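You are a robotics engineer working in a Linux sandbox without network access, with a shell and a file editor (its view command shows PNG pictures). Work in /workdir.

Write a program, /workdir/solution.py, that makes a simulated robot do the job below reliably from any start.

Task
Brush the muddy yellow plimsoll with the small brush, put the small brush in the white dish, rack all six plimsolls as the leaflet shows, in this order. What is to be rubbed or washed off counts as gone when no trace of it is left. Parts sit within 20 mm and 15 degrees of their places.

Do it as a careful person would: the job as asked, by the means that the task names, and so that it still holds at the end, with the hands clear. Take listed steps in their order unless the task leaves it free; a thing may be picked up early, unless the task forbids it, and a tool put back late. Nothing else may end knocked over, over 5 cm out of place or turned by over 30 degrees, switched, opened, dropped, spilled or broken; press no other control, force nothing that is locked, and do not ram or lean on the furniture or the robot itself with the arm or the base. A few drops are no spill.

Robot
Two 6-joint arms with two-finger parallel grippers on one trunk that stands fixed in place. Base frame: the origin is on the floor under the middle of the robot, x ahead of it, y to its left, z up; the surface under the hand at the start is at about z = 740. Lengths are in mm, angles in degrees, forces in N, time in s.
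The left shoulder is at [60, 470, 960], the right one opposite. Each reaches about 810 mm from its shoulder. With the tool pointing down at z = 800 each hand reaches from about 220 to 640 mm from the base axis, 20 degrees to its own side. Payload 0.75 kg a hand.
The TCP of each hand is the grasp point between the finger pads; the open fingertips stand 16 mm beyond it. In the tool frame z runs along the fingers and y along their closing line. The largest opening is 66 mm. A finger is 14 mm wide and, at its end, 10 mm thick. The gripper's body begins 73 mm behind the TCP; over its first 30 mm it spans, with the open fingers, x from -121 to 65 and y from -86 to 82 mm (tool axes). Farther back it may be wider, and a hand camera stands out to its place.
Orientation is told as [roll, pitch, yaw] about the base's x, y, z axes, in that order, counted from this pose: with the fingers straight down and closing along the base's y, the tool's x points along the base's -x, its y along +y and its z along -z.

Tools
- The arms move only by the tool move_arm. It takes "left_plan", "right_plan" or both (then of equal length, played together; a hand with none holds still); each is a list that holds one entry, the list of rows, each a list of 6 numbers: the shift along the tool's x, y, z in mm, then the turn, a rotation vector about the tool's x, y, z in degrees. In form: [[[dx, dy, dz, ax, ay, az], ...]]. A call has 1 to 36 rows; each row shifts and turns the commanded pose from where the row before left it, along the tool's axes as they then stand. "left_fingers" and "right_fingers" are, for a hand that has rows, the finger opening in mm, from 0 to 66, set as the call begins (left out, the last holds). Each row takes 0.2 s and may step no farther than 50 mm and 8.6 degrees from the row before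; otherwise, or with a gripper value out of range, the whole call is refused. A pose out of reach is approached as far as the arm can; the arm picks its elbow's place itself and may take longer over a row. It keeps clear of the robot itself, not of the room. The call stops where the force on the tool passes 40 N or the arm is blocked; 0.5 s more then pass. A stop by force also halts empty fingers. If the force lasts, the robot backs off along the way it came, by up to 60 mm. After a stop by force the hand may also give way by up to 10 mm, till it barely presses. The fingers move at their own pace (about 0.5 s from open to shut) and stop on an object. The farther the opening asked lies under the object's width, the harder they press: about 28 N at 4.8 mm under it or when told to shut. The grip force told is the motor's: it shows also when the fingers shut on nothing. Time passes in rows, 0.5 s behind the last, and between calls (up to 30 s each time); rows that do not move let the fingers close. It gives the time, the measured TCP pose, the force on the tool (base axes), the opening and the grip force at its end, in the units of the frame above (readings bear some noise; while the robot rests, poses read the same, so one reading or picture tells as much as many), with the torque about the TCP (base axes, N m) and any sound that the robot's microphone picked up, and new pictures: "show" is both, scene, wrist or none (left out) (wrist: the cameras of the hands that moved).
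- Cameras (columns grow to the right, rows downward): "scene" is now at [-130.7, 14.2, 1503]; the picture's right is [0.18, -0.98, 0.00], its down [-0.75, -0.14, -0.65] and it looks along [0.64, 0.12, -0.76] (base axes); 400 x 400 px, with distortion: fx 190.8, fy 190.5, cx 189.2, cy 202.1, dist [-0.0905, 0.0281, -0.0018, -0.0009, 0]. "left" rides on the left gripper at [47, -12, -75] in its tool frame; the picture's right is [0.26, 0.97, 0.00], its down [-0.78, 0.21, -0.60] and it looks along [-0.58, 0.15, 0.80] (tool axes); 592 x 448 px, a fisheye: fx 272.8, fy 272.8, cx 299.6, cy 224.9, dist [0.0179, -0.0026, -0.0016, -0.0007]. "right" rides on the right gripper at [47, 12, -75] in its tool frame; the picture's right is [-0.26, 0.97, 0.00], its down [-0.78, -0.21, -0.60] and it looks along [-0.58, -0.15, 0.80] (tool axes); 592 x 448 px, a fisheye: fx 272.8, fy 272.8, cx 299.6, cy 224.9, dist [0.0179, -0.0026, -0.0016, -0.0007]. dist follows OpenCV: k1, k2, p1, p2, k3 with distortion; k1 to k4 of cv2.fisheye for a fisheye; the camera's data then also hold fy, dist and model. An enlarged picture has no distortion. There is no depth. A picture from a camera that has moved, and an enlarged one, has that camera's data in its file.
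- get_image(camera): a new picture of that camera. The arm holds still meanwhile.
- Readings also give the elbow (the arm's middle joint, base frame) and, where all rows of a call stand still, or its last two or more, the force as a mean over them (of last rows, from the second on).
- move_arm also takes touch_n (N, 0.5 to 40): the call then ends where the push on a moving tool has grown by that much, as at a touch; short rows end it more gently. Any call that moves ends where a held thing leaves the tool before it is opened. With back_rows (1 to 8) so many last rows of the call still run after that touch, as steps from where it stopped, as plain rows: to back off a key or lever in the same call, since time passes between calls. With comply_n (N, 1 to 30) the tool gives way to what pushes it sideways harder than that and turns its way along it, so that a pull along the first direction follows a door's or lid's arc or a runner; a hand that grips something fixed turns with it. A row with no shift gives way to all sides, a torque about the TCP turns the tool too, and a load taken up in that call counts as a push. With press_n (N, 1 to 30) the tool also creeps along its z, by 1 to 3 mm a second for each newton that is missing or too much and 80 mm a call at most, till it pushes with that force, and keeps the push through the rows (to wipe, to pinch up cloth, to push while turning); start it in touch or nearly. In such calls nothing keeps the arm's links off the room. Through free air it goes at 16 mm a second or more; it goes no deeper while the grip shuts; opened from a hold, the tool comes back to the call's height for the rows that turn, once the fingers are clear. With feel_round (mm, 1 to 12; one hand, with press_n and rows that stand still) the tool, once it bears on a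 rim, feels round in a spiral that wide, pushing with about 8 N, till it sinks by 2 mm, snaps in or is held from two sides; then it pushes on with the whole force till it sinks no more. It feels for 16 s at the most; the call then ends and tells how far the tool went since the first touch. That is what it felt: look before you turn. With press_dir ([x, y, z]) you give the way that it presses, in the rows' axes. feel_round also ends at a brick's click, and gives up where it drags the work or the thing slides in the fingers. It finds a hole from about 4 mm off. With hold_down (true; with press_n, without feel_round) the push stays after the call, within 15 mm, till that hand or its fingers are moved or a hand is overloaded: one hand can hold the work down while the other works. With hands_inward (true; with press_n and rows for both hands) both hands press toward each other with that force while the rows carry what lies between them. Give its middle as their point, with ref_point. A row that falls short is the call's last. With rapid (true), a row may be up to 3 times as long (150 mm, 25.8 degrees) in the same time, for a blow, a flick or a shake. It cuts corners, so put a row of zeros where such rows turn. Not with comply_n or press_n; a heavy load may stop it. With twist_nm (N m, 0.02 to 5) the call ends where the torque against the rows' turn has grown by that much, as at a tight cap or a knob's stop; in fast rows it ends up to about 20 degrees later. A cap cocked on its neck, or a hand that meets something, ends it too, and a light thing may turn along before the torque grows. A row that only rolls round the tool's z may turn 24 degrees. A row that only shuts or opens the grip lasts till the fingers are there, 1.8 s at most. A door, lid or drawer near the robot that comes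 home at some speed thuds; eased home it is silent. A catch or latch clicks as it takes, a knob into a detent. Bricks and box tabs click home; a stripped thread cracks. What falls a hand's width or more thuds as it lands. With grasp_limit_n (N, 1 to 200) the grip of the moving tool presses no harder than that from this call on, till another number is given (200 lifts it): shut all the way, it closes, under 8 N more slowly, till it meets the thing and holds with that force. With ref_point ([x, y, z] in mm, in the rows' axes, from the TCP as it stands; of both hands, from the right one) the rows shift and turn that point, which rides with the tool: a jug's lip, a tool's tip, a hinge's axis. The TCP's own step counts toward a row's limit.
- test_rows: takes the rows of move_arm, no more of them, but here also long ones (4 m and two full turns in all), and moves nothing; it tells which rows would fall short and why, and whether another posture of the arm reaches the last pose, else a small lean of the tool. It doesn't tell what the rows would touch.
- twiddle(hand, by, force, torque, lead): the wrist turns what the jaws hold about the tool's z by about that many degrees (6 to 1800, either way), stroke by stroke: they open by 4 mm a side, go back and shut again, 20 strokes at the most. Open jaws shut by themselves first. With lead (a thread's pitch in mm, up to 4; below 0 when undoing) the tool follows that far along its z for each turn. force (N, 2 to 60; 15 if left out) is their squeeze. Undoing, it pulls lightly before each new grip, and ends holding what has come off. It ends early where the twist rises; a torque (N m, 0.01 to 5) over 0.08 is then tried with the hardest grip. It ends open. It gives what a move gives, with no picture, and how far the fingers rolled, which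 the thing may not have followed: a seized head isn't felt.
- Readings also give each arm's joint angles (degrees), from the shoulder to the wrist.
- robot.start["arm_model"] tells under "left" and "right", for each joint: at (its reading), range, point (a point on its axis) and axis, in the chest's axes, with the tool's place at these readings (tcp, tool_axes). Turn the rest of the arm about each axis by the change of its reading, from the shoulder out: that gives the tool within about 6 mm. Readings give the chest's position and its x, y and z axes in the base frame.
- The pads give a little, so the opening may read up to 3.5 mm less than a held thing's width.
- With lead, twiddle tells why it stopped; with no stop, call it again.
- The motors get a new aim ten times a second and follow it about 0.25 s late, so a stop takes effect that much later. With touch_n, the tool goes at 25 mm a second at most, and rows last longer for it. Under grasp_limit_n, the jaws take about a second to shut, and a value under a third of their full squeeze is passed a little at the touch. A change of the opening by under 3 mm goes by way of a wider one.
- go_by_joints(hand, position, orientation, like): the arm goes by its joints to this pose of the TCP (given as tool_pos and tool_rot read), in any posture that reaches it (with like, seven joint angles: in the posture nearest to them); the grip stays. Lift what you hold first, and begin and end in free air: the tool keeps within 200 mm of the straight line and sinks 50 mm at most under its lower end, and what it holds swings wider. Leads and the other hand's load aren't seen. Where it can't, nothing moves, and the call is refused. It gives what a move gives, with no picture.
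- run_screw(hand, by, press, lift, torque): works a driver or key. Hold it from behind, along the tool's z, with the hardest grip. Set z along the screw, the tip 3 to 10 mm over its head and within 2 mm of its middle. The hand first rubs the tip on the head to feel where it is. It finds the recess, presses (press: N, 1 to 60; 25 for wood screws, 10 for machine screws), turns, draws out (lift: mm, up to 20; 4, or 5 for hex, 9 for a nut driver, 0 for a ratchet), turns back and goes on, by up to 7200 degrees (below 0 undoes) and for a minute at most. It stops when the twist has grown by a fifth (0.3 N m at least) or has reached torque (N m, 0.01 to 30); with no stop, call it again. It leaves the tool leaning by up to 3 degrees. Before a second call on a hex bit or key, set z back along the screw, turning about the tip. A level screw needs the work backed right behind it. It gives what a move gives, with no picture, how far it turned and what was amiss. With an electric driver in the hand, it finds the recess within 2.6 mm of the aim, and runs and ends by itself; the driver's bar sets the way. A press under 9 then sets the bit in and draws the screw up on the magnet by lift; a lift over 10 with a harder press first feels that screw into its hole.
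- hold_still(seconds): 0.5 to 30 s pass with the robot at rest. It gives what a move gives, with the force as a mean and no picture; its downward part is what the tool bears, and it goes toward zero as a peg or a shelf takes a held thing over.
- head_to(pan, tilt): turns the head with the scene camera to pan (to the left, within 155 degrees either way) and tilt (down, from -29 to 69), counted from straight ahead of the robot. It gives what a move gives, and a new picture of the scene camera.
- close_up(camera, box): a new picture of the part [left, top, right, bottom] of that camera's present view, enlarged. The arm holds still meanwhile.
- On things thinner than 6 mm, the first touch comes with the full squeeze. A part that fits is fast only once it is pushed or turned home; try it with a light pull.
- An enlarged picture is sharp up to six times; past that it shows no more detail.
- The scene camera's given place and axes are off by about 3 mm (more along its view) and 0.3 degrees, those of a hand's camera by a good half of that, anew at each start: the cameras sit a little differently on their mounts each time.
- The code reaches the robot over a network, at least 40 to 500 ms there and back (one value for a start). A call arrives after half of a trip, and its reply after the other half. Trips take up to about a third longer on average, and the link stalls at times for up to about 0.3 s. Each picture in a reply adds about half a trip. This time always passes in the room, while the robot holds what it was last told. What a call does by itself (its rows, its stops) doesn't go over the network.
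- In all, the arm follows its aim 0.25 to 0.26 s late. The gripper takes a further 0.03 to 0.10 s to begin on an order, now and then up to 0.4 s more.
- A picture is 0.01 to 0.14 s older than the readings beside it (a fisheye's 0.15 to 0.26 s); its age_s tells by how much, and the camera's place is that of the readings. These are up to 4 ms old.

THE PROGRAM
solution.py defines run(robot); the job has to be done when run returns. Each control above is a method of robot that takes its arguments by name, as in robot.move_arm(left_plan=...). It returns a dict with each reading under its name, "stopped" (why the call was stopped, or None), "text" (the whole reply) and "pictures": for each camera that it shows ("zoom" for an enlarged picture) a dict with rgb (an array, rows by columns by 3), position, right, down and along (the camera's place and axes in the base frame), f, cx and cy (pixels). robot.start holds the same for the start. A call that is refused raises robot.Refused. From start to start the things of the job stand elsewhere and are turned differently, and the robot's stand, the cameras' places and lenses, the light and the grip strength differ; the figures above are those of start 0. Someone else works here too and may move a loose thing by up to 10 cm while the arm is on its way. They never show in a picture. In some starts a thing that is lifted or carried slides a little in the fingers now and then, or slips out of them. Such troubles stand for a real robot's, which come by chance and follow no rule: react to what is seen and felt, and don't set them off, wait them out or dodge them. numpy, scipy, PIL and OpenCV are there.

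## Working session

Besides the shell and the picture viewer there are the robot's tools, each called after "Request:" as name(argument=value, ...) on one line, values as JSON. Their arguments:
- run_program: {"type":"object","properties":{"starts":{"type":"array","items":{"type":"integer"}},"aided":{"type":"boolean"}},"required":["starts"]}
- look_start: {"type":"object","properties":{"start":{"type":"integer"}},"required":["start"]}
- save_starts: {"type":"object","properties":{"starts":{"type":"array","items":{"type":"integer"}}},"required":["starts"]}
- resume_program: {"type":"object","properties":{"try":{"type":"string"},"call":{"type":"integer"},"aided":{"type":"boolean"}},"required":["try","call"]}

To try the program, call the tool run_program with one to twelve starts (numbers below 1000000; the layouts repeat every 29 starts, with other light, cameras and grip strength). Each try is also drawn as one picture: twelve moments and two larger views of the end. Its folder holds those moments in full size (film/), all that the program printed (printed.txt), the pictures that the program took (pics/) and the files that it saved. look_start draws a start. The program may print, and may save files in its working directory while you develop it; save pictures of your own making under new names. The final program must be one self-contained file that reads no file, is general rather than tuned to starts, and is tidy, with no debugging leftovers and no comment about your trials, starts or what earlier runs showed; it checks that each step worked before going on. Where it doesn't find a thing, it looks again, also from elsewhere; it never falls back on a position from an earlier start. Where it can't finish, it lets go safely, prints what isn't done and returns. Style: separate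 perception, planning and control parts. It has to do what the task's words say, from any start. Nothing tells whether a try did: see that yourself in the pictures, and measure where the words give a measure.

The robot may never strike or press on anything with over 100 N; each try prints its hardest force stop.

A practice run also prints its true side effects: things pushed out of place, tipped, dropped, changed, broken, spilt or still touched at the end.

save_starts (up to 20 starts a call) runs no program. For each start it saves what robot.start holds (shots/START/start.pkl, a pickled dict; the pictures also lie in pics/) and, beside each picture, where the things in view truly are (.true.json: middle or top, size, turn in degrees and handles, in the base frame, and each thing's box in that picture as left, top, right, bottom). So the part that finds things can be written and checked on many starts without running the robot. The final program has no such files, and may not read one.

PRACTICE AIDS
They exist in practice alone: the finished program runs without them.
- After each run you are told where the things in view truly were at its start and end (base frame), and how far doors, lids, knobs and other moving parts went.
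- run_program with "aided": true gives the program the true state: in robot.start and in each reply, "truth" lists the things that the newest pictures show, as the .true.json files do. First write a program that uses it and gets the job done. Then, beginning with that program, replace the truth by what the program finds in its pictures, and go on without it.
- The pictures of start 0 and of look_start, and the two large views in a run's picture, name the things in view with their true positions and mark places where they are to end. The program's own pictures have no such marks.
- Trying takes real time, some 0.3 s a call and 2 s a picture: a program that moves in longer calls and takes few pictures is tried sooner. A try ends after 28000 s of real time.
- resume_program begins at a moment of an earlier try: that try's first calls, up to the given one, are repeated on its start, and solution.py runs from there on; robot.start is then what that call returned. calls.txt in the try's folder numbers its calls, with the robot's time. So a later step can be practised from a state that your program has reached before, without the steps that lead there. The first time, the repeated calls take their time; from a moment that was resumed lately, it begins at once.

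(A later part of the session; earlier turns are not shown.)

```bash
        return in_sight, in_sight & (peak > 0.25), at + normal * offset[:, None], normal

    def score(self, marks, poses):
        """How well the picture bears out a shape's marks, for each of many poses in the camera's frame."""
        total = 0
        for tint, weight, points in marks:
            placed = np.einsum("nij,mj->nmi", poses[:, :3, :3], points) + poses[:, None, :3, 3]
            total = total + weight * sample(self.tints[tint], self.pixels(placed)).mean(1)
        return total


# =============================================================================
# Perception: the model of the room
# =============================================================================

@dataclass
class Thing:
    name: str
    shape: object
    anchor: np.ndarray      # rough pose, in the base frame or, while held, in the tool's
    hand: str = None        # the hand that holds it


@dataclass
class Fit:
    """The outcome of fitting the model to a picture."""
    values: np.ndarray
    spread: np.ndarray
    counts: dict            # per thing: outline points found, and expected in sight

    def share(self, name):
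        found, expected = self.counts.get(name, (0, 0))
        return found / max(expected, 1)

    def shows(self, name):
        return self.counts.get(name, (0, 0))[0] >= 25 and self.share(name) > 0.55

    def lacks(self, name):
        return self.counts.get(name, (0, 0))[1] >= 40 and self.share(name) < 0.4


class World:
    """A Kalman filter over the things' poses, the scene camera's mount and the arms' errors.

    An arm has 18 values: joint offsets, the pose of its shoulder and of its camera's mount.
    """

    ARM_SPREAD = [1, 0.7, 0.7, 3, 3, 2] + [9, 6, 4, 0.5, 0.5, 0.5] + [1.7, 1.7, 1.5, 0.2, 0.2, 0.2]
    SCENE_SPREAD = [3, 3, 5, 0.35, 0.35, 0.35]
    JITTER = [0.5, 0.5, 0.5, 0.12, 0.12, 0.12]
    UNKNOWN, SET_DOWN = [15, 15, 0.4, 0.3, 0.3, 12], [4, 4, 0.6, 0.5, 0.5, 4]
    IN_HAND = [5, 1.5, 5, 3, 8, 3]
    DRIFT, SLIDE = [0.3, 0.3, 0, 0, 0, 0.3], [2, 0.3, 2, 0.7, 4, 0.7]

    def __init__(self):
        self.values, self.spread = np.zeros(0), np.zeros((0, 0))
        self.slots, self.things, self.stances = {}, {}, {}
        self.reset("jitter", self.JITTER)
        self.reset("scene", self.SCENE_SPREAD)
        for hand in HANDS:
            self.reset(hand, self.ARM_SPREAD)

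    def reset(self, name, spread):
        if name not in self.slots:
            self.slots[name] = np.arange(len(spread)) + len(self.values)
            self.values, self.spread = np.pad(self.values, (0, len(spread))), np.pad(self.spread, (0, len(spread)))
        slot = self.slots[name]
        self.values[slot] = self.spread[slot] = self.spread[:, slot] = 0
        self.spread[slot, slot] = np.square(spread)

    def put(self, name, shape, anchor, spread, hand=None):
        self.things[name] = Thing(name, shape, anchor, hand)
        self.reset(name, spread)

    def held_by(self, hand):
        return next((name for name, thing in self.things.items() if thing.hand == hand), None)

    # ---- poses

    def shoulder_error(self, hand, values):
        return nudge(SHOULDER[hand], values[self.slots[hand]][6:12]) @ inverse(SHOULDER[hand])

    def tool_for(self, hand, joints, values=None):
        """Where the tool truly is when the joints read so."""
        values = self.values if values is None else values
        return self.shoulder_error(hand, values) @ tool_at(hand, joints + values[self.slots[hand]][:6])

    def joints_for(self, hand, tool):
        """What the joints have to read for the tool to be truly there, or None."""
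        joints = joints_for(hand, inverse(self.shoulder_error(hand, self.values)) @ tool)
        return None if joints is None else joints - self.values[self.slots[hand]][:6]

    def tool(self, hand, stances=None, values=None):
        stance = (stances or self.stances)[hand]
        return self.tool_for(hand, stance.joints, values) @ stance.remainder

    def grip(self, name, values=None):
        """A thing's pose in its parent frame: the tool's while held, else the base's."""
        return nudge(self.things[name].anchor, (self.values if values is None else values)[self.slots[name]])

    def pose(self, name, stances=None, values=None):
        hand, pose = self.things[name].hand, self.grip(name, values)
        return self.tool(hand, stances, values) @ pose if hand else pose

    def camera(self, view, values=None):
        values = self.values if values is None else values
        pose = view.pose
        if view.camera in HANDS:
            mount = inverse(view.stances[view.camera].tool) @ pose
            pose = self.tool(view.camera, view.stances, values) @ nudge(mount, values[self.slots[view.camera]][12:])
        else:
            pose = pose @ nudge(np.eye(4), values[self.slots["scene"]])
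        return nudge(pose, values[self.slots["jitter"]])

    def solids(self, names, stances=None, values=None):
        poses = {name: self.pose(name, stances, values) for name in names}
        return [(poses[name], solid) for name in names for solid in self.things[name].shape.solids]

    def arm_solids(self, hand, stances=None):
        stance, tool = (stances or self.stances)[hand], self.tool(hand, stances)
        return (finger_solids(tool, stance.opening) + [(tool, solid) for solid in HAND_BODY]
                + [(link, ARM_LINK) for link in arm_frames(hand, stance.joints)[:2]])

    def view(self, camera, picture):
        view = View(camera, picture, self.stances)
        self.reset("jitter", self.JITTER)
        parts = []
        for hand in HANDS:
            solids = self.arm_solids(hand)
            parts += solids[:len(FINGERS)] if hand == camera else solids
        to_camera = inverse(self.camera(view))
        view.cover([(to_camera @ pose, solid) for pose, solid in parts])
        return view

    # ---- fitting

    def seen_from(self, view, names, values):
        to_camera = inverse(self.camera(view, values))
        return np.array([to_camera @ self.pose(name, view.stances, values) for name in names])

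    def match(self, view, name, values, radius, solids):
        """A thing's outline points with the edges found for them, and how many should be in sight."""
        local = self.seen_from(view, [name], values)[0]
        pose, eye = self.pose(name, view.stances, values), self.camera(view, values)[:3, 3]
        rows, expected = [], 0
        for tint, points, outward, along in self.things[name].shape.edges(inverse(local)[:3, 3]):
            in_sight, found, pixels, normals = view.find_edges(
                tint, carry(local, points), outward @ local[:3, :3].T, along @ local[:3, :3].T, radius)
            placed = carry(pose, points)
            for back, solid in solids:
                if in_sight.any():
                    in_sight[in_sight] = ~solid.hides(carry(back, eye), carry(back, placed[in_sight]))
            rows.append(np.c_[points, pixels, normals][found & in_sight])
            expected += int(in_sight.sum())
        return np.vstack(rows), expected

    def fit(self, view, names, radii, start=None):
        """Fit the cameras' errors and the named things to the picture's edges; changes nothing."""
        values = self.values.copy() if start is None else start
        prior = np.linalg.inv(self.spread)
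        arms = {view.camera} | {self.things[name].hand for name in names} - {None}
        free = np.concatenate([self.slots[key] for key in ("jitter", *arms, *names)])
        for radius in radii:
            solids = {name: [(inverse(pose), solid) for pose, solid in self.solids([name], view.stances, values)]
                      for name in self.things}
            matches = [self.match(view, name, values, radius,
                                  [s for other in solids if other != name for s in solids[other]]) for name in names]
            rows = np.vstack([found for found, _ in matches])
            owner = np.repeat(np.arange(len(names)), [len(found) for found, _ in matches])
            points, pixels, normals = np.c_[rows[:, :3], np.ones(len(rows))], rows[:, 3:5], rows[:, 5:]
            poses = self.seen_from(view, names, values)
            changes = np.array([self.seen_from(view, names, values + 0.01 * (np.arange(len(values)) == k)) - poses
                                for k in free]) / 0.01
            local = np.einsum("nij,nj->ni", poses[owner, :3], points)
            at = view.pixels(local)
            slope = np.stack([((view.pixels(local + 0.01 * e) - at) * normals).sum(1) / 0.01 for e in np.eye(3)], 1)
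            jacobian = np.zeros((len(rows), len(values)))
            jacobian[:, free] = np.einsum("ni,knij,nj->nk", slope, changes[:, owner, :3], points)
            grain = np.hypot(1.0, 0.6 * view.focal[X] / np.linalg.norm(local, axis=1))
            misses, step = ((at - pixels) * normals).sum(1), np.zeros(len(values))
            for _ in range(4):
                left = misses + jacobian @ step
                weight = 1 / (1 + (left / (grain * radius / 4)) ** 2) / (2.5 * grain) ** 2
                information = prior + jacobian.T @ (jacobian * weight[:, None])
                step = -np.linalg.solve(information, jacobian.T @ (weight * misses) + prior @ (values - self.values))
            values = values + step
        good = abs(misses + jacobian @ step) < 1.3 * grain
        counts = {name: (int(good[owner == k].sum()), matches[k][1]) for k, name in enumerate(names)}
        return Fit(values, np.linalg.inv(information), counts)

    def accept(self, fit):
        self.values, self.spread = fit.values, (fit.spread + fit.spread.T) / 2

    def observe(self, view, radii=(10, 7, 5, 4), start=None):
        """Take in a picture; things that it does not bear out are left as they were."""
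        for name, thing in self.things.items():
            if thing.shape is not RACK:
                slot = self.slots[name]
                self.spread[slot, slot] += np.square(self.SLIDE if thing.hand else self.DRIFT)
        first = self.fit(view, list(self.things), radii, start)
        sound = [name for name in self.things if first.share(name) > 0.45]
        if sound:
            values = first.values.copy()
            for name in set(self.things) - set(sound):
                values[self.slots[name]] = self.values[self.slots[name]]
            second = self.fit(view, sound, radii[-2:], values)
            if sum(second.counts[name][0] for name in sound) >= 40:
                self.accept(second)
            first.counts.update(second.counts)
        return first

    def calibrate(self, view):
        """Take in a hand's picture while its camera may still be degrees off; tells if that worked."""
        names = [name for name, thing in self.things.items() if thing.shape is not LEAFLET]
        camera, angles = self.camera(view), np.arange(-10, 10.1, 1.25)
        turns = [np.r_[0, 0, 0, camera[:3, :3] @ (a, b, c)] for a in angles for b in angles for c in (-4, 0, 4)]
        to_camera = np.array([inverse(nudge(camera, step)) for step in turns])
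        scores = sum(view.score(self.things[name].shape.marks, to_camera @ self.pose(name, view.stances))
                     for name in names)
        start = self.values.copy()
        start[self.slots["jitter"]] = turns[np.argmax(scores)]
        trial = self.fit(view, names, (18, 14, 10, 7, 5, 4), start)
        found, expected = np.sum(list(trial.counts.values()), axis=0)
        if found < 150 or found < 0.55 * expected:
            return False
        self.observe(view, (5, 4), trial.values)
        return True

    # ---- searching

    def guesses(self, view, shape, rest, count):
        """The likeliest poses of a shape that lies as `rest` does, anywhere on that level."""
        tint, anchor = shape.anchor[0], carry(rest, shape.anchor[1])
        to_camera = inverse(self.camera(view))
        xs, ys = np.meshgrid(np.arange(120, 1000, 6.0), np.arange(-700, 850, 6.0))
        spots = np.c_[xs.ravel(), ys.ravel(), np.full(xs.size, anchor[Z])]
        strength = sample(cv2.dilate(view.tints[tint], np.ones((3, 3))), view.pixels(carry(to_camera, spots)))
        spots = spots[strength > 0.45]
        spots = spots[::len(spots) // 3000 + 1]
        poses, scores = [], []
        for yaw in shape.yaws if len(spots) else ():
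            turned = np.tile(turn(Z, yaw) @ rest, (len(spots), 1, 1))
            turned[:, :3, 3] += spots - carry(turn(Z, yaw), anchor)
            poses.append(turned)
            scores.append(view.score(shape.marks, to_camera @ turned))
        if not poses:
            return []
        poses, scores, best = np.concatenate(poses), np.concatenate(scores), []
        while len(best) < count and scores.max() > 0.15:
            best.append(poses[np.argmax(scores)])
            near = np.linalg.norm(poses[:, :3, 3] - best[-1][:3, 3], axis=1) < 25
            scores[near & (poses[:, :3, X] @ best[-1][:3, X] > 0.5)] = 0
        return best

    def try_at(self, view, name, shape, pose, spread=UNKNOWN, hand=None):
        """The pose that a thing settles to from a guess, and its Fit; changes nothing."""
        saved = self.values.copy(), self.spread.copy(), dict(self.slots), dict(self.things)
        self.put(name, shape, pose, spread, hand)
        fit = self.fit(view, [name], (14, 10, 7, 5, 4))
        pose = self.grip(name, fit.values)
        self.values, self.spread, self.slots, self.things = saved
        return pose, fit

    def search(self, view, name, shape, rests):
        """Seek a thing all over a picture, clear of the known ones; enters it if it is found."""
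        others = self.solids([other for other in self.things
                              if other != name and self.things[other].shape is not DISH])
        best, best_share = None, 0
        for rest in rests:
            for guess in self.guesses(view, shape, rest, 6):
                core = carry(guess, [solid.middle for solid in shape.solids])
                if all(solid.distance(carry(inverse(pose), core)).min() > 0 for pose, solid in others):
                    pose, fit = self.try_at(view, name, shape, guess)
                    if fit.shows(name) and fit.share(name) > best_share:
                        best, best_share = pose, fit.share(name)
        if best is not None:
            self.put(name, shape, best, self.SET_DOWN)
            self.accept(self.fit(view, [name], (5, 4)))
        return best is not None


E
cat > /workdir/dev/build.sh <<'E'
#!/bin/bash
cd /workdir; cat src/p*.py > dev/lib.py
if [ -n "$1" ]; then cat dev/lib.py dev/debug.py "$1" > solution.py; else cp dev/lib.py solution.py; fi
python3 -m py_compile solution.py
E
chmod +x /workdir/dev/build.sh; cd /workdir; cat src/p*.py > dev/lib.py
cat > dev/debug.py <<'E'

# ---- development only
import pickle, time
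def overlay(world, view, scale=2, names=None):
    im = cv2.resize(view.rgb, None, fx=scale, fy=scale)
    m = cv2.resize(view.covered, None, fx=scale, fy=scale) > 0.5
    im[m] = im[m] * 0.7 + np.array([0, 0, 60])
    for name in names or world.things:
        local = world.seen_from(view, [name], world.values)[0]
        for tint, p, o, a in world.things[name].shape.edges(inverse(local)[:3, 3]):
            q = carry(local, p)
            for uv in view.pixels(q[unit(q)[:, 2] > 0.2]):
                cv2.circle(im, tuple(np.clip(np.round((uv + .5) * scale - .5), -999, 9999).astype(int)), 1, (0, 255, 0), -1)
    return im
E
cat > dev/t1.py <<'E'
import sys,time; sys.path.insert(0,'/workdir/dev')
exec(open('/workdir/dev/lib.py').read()+open('/workdir/dev/debug.py').read())
from util import save,tile
np.set_printoptions(precision=1,suppress=True,linewidth=170)
ims=[]
for s in (1,8,3):
    L=pickle.load(open(f'runs/007_start{s}/log.pkl','rb'));w=World();t0=time.time()
    w.stances={h:Stance(L[1][1],h) for h in HANDS}
    v=w.view('scene',[o for t,o in L if t=='z2'][0]['pictures']['zoom'])
    for n,sh in [('rack',RACK),('leaflet',LEAFLET),('dish',DISH),*PLIMSOLLS.items(),('brush',BRUSH)]:
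        print(n,w.search(v,n,sh,[shift(z=TABLE_Z)]),end='; ')
    print(time.time()-t0)
    for t,o in L:
        if t=='z6': f=w.observe(w.view('scene',o['pictures']['zoom']))
    ims.append(overlay(w,v)[100:600])
    T=[o for t,o in L if t=='scene'][0]['truth']
    for n in w.things:
        p=w.pose(n);t=min([t for t in T if 'centre' in t],key=lambda t:np.linalg.norm(p[:2,3]-t['centre'][:2]))
        print('  ',n,p[:3,3],round(yaw_of(p),1),t['name'],t['centre'],t['yaw'],v is not None and w.fit(v,[n],(4,)).counts[n])
    print(w.values[w.slots['scene']])
save('m',tile(ims,2))
E
OMP_NUM_THREADS=1 python3 dev/t1.py
```

```text
rack True; leaflet True; dish True; left red plimsoll True; right red plimsoll True; left yellow plimsoll True; right yellow plimsoll True; left blue plimsoll True; right blue plimsoll False; brush True; 11.274311780929565
   rack [530.  206.7 739.8] -0.0 right yellow plimsoll [364.0, 270.0, 763.0] -148.0 (254, 264)
   leaflet [631.6 111.3 740.2] 5.2 small brush [530.0, -119.0, 756.0] -16.0 (48, 48)
   dish [ 502.1 -229.9  739.9] 13.7 small brush [530.0, -119.0, 756.0] -16.0 (94, 94)
   left red plimsoll [367.2 -81.2 739.9] 22.1 left red plimsoll [369.0, -89.0, 763.0] 22.0 (94, 98)
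   right red plimsoll [365.2 400.1 740. ] -164.8 right red plimsoll [367.0, 394.0, 763.0] -165.0 (76, 103)
   left yellow plimsoll [361.5 152.5 740.1] -177.0 muddy yellow plimsoll [363.0, 146.0, 763.0] -177.0 (51, 102)
   right yellow plimsoll [378.9 291.6 740. ] 26.2 right yellow plimsoll [364.0, 270.0, 763.0] -148.0 (42, 84)
   left blue plimsoll [381.7 564.  740. ] 33.4 right blue plimsoll [384.0, 559.0, 763.0] 31.0 (73, 89)
   brush [ 527.  -110.6  740. ] -15.4 small brush [530.0, -119.0, 756.0] -16.0 (57, 60)
[-2.2 -0.3 -1.3  0.  -0.4 -0.1]
rack True; leaflet True; dish True; left red plimsoll True; right red plimsoll True; left yellow plimsoll True; right yellow plimsoll True; left blue plimsoll True; right blue plimsoll True; brush False; 11.832408666610718
   rack [583.1  55.5 739.9] 0.4 muddy yellow plimsoll [422.0, 4.0, 763.0] -165.0 (262, 264)
   leaflet [739.2 113.5 740.2] -4.5 small brush [554.0, -137.0, 756.0] 9.0 (48, 48)
   dish [ 625.1 -370.5  740. ] -17.9 small brush [554.0, -137.0, 756.0] 9.0 (94, 94)
   left red plimsoll [ 389.  -257.7  740. ] 15.3 left red plimsoll [385.0, -263.0, 763.0] 15.0 (96, 100)
   right red plimsoll [399.6 263.3 740. ] 165.1 right red plimsoll [400.0, 260.0, 763.0] 165.0 (96, 106)
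   left yellow plimsoll [423.9   8.2 740.1] -164.6 muddy yellow plimsoll [422.0, 4.0, 763.0] -165.0 (71, 107)
   right yellow plimsoll [414.7 123.  740.1] 178.7 right yellow plimsoll [414.0, 119.0, 763.0] 178.0 (66, 111)
   left blue plimsoll [ 404.6 -133.8  739.9] 170.2 left blue plimsoll [402.0, -139.0, 763.0] 170.0 (82, 111)
   right blue plimsoll [425.2 433.9 740. ] -4.4 right blue plimsoll [427.0, 431.0, 763.0] -5.0 (71, 79)
[-0.5 -0.5 -2.  -0.  -0.  -0.1]
rack True; leaflet True; dish True; left red plimsoll True; right red plimsoll True; left yellow plimsoll True; right yellow plimsoll True; left blue plimsoll True; right blue plimsoll True; brush False; 12.618369579315186
   rack [479.6 250.7 740. ] 0.4 muddy yellow plimsoll [305.0, 187.0, 763.0] -178.0 (261, 264)
   leaflet [652.9 176.  740.1] 3.2 small brush [483.0, 56.0, 756.0] 13.0 (40, 48)
   dish [ 534.1 -213.3  740. ] -2.9 left red plimsoll [300.0, -115.0, 763.0] 8.0 (90, 90)
   left red plimsoll [ 299.9 -115.   740. ] 8.4 left red plimsoll [300.0, -115.0, 763.0] 8.0 (92, 95)
   right red plimsoll [295.4 449.6 740. ] 165.2 right red plimsoll [299.0, 451.0, 763.0] 165.0 (82, 103)
   left yellow plimsoll [303.1 187.1 740.1] -178.1 muddy yellow plimsoll [305.0, 187.0, 763.0] -178.0 (65, 107)
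   right yellow plimsoll [274.3 280.6 740.1] -171.4 right yellow plimsoll [277.0, 281.0, 763.0] -171.0 (65, 104)
   left blue plimsoll [313.5 596.3 740. ] 15.8 right blue plimsoll [319.0, 598.0, 763.0] 12.0 (81, 97)
   right blue plimsoll [306.2  32.  739.9] -171.6 left blue plimsoll [307.0, 32.0, 763.0] -170.0 (57, 105)
[ 0.2  0.2  5.  -0.2 -0.1 -0. ]
```

```bash
cd /workdir; ls; ls dev src runs; wc -l src/*.py; cat dev/build.sh; cat src/p1_geometry.py
```

```text
dev
pics
runs
shots
solution.py
src
start0
dev:
armfit.py
ba.pkl
ba.py
ba_run.py
base.py
build.sh
debug.py
kin.py
lay.py
lib.py
m.png
m2.png
mask_left.npy
mask_right.npy
slab.py
t1.py
util.py

runs:
002_start1
004_start1
005_start1
006_start1
007_start1
007_start3
007_start8

src:
p1_geometry.py
p2_shapes.py
p3_perception.py
  204 src/p1_geometry.py
  190 src/p2_shapes.py
  396 src/p3_perception.py
  790 total
#!/bin/bash
cd /workdir; cat src/p*.py > dev/lib.py
if [ -n "$1" ]; then cat dev/lib.py dev/debug.py "$1" > solution.py; else cp dev/lib.py solution.py; fi
python3 -m py_compile solution.py
"""Brush the muddy plimsoll, put the brush in the dish, rack the six plimsolls.

The file has five parts:
  geometry    frames, the arm's kinematics and the shapes of the things
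  perception  fits those shapes to pictures, and calibrates the arms by doing so
  planning    chooses grasps, stopping places, paths and brush strokes
  control     moves the arms and checks each step
  the job     the steps of the task, in their order
Lengths are in mm, angles in degrees; a pose is a 4 x 4 matrix.
"""
import itertools
from dataclasses import dataclass

import cv2
import numpy as np
from scipy.interpolate import PchipInterpolator
from scipy.spatial import ConvexHull
from scipy.spatial.transform import Rotation


class Trouble(Exception):
    """A step did not work; the message says what was seen or felt."""


# =============================================================================
# Geometry: frames
# =============================================================================

X, Y, Z = 0, 1, 2
TABLE_Z = 740.0
HANDS = ("left", "right")


def unit(v):
    return v / (np.linalg.norm(v, axis=-1, keepdims=True) + 1e-12)


def shift(x=0.0, y=0.0, z=0.0):
    pose = np.eye(4)
    pose[:3, 3] = x, y, z
    return pose


def turn(axis, degrees):
    c, s = np.cos(np.radians(degrees)), np.sin(np.radians(degrees))
    i, j = (axis + 1) % 3, (axis + 2) % 3
    pose = np.eye(4)
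    pose[i, i], pose[i, j], pose[j, i], pose[j, j] = c, -s, s, c
    return pose


def flat(x, y, z, yaw):
    return shift(x, y, z) @ turn(Z, yaw)


def inverse(pose):
    out = np.eye(4)
    out[:3, :3] = pose[:3, :3].T
    out[:3, 3] = -pose[:3, :3].T @ pose[:3, 3]
    return out


def carry(pose, points):
    """The points of a frame, told in its parent frame."""
    return np.asarray(points, float) @ pose[:3, :3].T + pose[:3, 3]


def nudge(pose, step):
    """The pose shifted by step[:3] and turned about its origin by step[3:], in the parent's axes."""
    out = pose.copy()
    out[:3, :3] = cv2.Rodrigues(np.radians(step[3:]))[0] @ pose[:3, :3]
    out[:3, 3] += step[:3]
    return out


def step_between(a, b):
    """The shift and rotation vector that lead from pose a to pose b, in a's axes."""
    between = inverse(a) @ b
    return np.r_[between[:3, 3], Rotation.from_matrix(between[:3, :3]).as_rotvec(degrees=True)]


def gap(a, b):
    """How far apart two poses are, in mm and in degrees."""
    step = step_between(a, b)
    return np.linalg.norm(step[:3]), np.linalg.norm(step[3:])


def blend(a, b, part):
    return a @ nudge(np.eye(4), step_between(a, b) * part)


def yaw_of(pose):
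    return np.degrees(np.arctan2(pose[Y, X], pose[X, X]))


def tilt_of(pose):
    return np.degrees(np.arccos(np.clip(pose[Z, Z], -1, 1)))


def grid(xs, ys, zs):
    return np.array(list(itertools.product(xs, ys, zs)), float)


class Solid:
    """The convex hull of some points."""

    def __init__(self, points):
        hull = ConvexHull(points)
        self.corners = hull.points[hull.vertices]
        self.faces = np.unique(hull.equations.round(3), axis=0)
        self.triangles = hull.points[hull.simplices]
        self.middle = (self.corners.min(0) + self.corners.max(0)) / 2
        self.radius = np.linalg.norm(self.corners - self.middle, axis=1).max()

    def distance(self, points):
        """A lower bound of each point's distance; negative inside."""
        return (points @ self.faces[:, :3].T + self.faces[:, 3]).max(-1)

    def hides(self, eye, points):
        """Whether the solid lies between the eye and each point."""
        height = self.faces[:, :3] @ eye + self.faces[:, 3]
        slope = (points - eye) @ self.faces[:, :3].T
        part = -height / np.where(slope == 0, 1e-9, slope)
        enter = np.where(slope < 0, part, 0).max(1)
        leave = np.where(slope >= 0, part, 0.99).min(1)
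        return enter < np.minimum(leave, 0.99)

    def skin(self, spacing):
        """Points on the surface, about so far apart."""
        points = []
        for a, b, c in self.triangles:
            n = int(max(np.linalg.norm(e) for e in (a - b, b - c, c - a)) / spacing) + 1
            points += [a + (b - a) * i / n + (c - a) * j / n
                       for i in range(n + 1) for j in range(n + 1 - i)]
        points = np.array(points)
        first = np.unique((points / spacing).round(), axis=0, return_index=True)[1]
        return np.vstack([self.corners, points[first]])


def box(xs, ys, zs):
    return Solid(grid(xs, ys, zs))


# =============================================================================
# Geometry: the arms
# =============================================================================

SHOULDER = {"left": shift(60, 470, 960), "right": shift(60, -470, 960)}
MIRROR = {"left": -1.0, "right": 1.0}
UPPER_ARM, FOREARM, WRIST_TO_TCP, ELBOW_OFFSET = 305.8, 300.0, 199.8, 11.23
POINTING_DOWN = turn(Y, 180)
FULLY_OPEN = 66.0


def arm_frames(hand, joints):
    """The poses of the upper arm, the forearm and the tool at these six joint angles."""
    m = MIRROR[hand]
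    upper = SHOULDER[hand] @ turn(Z, m * joints[0]) @ turn(Y, joints[1] + ELBOW_OFFSET)
    fore = upper @ shift(z=UPPER_ARM) @ turn(Y, joints[2] - ELBOW_OFFSET)
    wrist = fore @ shift(z=FOREARM) @ turn(Z, m * joints[3]) @ turn(Y, joints[4])
    return upper, fore, wrist @ turn(Z, m * joints[5]) @ shift(z=WRIST_TO_TCP)


def tool_at(hand, joints):
    return arm_frames(hand, joints)[2]


def joints_for(hand, tool):
    """The elbow-up joint angles that give this tool pose, or None beyond reach."""
    wrist = tool[:3, 3] - tool[:3, Z] * WRIST_TO_TCP - SHOULDER[hand][:3, 3]
    far = np.linalg.norm(wrist)
    bend = (far ** 2 - UPPER_ARM ** 2 - FOREARM ** 2) / (2 * UPPER_ARM * FOREARM)
    if abs(bend) > 1:
        return None
    rise = np.arccos((UPPER_ARM ** 2 + far ** 2 - FOREARM ** 2) / (2 * UPPER_ARM * far))
    swing, upper, bend = np.degrees([np.arctan2(wrist[Y], wrist[X]),
                                     np.arccos(wrist[Z] / far) - rise, np.arccos(bend)])
    rest = (turn(Z, swing) @ turn(Y, upper + bend)).T[:3, :3] @ tool[:3, :3]
    roll, pitch, spin = np.degrees([np.arctan2(rest[Y, Z], rest[X, Z]),
                                    np.arccos(np.clip(rest[Z, Z], -1, 1)),
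                                    np.arctan2(rest[Z, Y], -rest[Z, X])])
    m = MIRROR[hand]
    return np.array([m * swing, upper - ELBOW_OFFSET, bend + ELBOW_OFFSET, m * roll, pitch, m * spin])


FINGER_CORNERS = np.array([(x, y, z) for x, z, thick in (
    (10, 16, 3), (-2, 16, 3), (28, -42, 23), (30, -70, 27), (-26, -52, 20), (-24, -70, 27))
    for y in (0, thick)], float)
FINGERS = {side: Solid(FINGER_CORNERS * (1, side, 1)) for side in (1, -1)}
HAND_BODY = (box((-40, 32), (-86, 86), (-125, -70)), box((-121, -30), (-26, 26), (-125, -66)),
             box((30, 66), (-26, 26), (-110, -68)), box((-35, 35), (-35, 35), (-235, -125)))
ARM_LINK = box((-40, 40), (-40, 40), (-30, 330))
FINGER_SKIN = {side: solid.skin(7) for side, solid in FINGERS.items()}
BODY_SKIN = np.vstack([solid.skin(22) for solid in HAND_BODY])


def finger_solids(tool, opening):
    return [(tool @ shift(y=side * opening / 2), solid) for side, solid in FINGERS.items()]


def finger_points(opening):
    return np.vstack([skin + (0, side * opening / 2, 0) for side, skin in FINGER_SKIN.items()])
```

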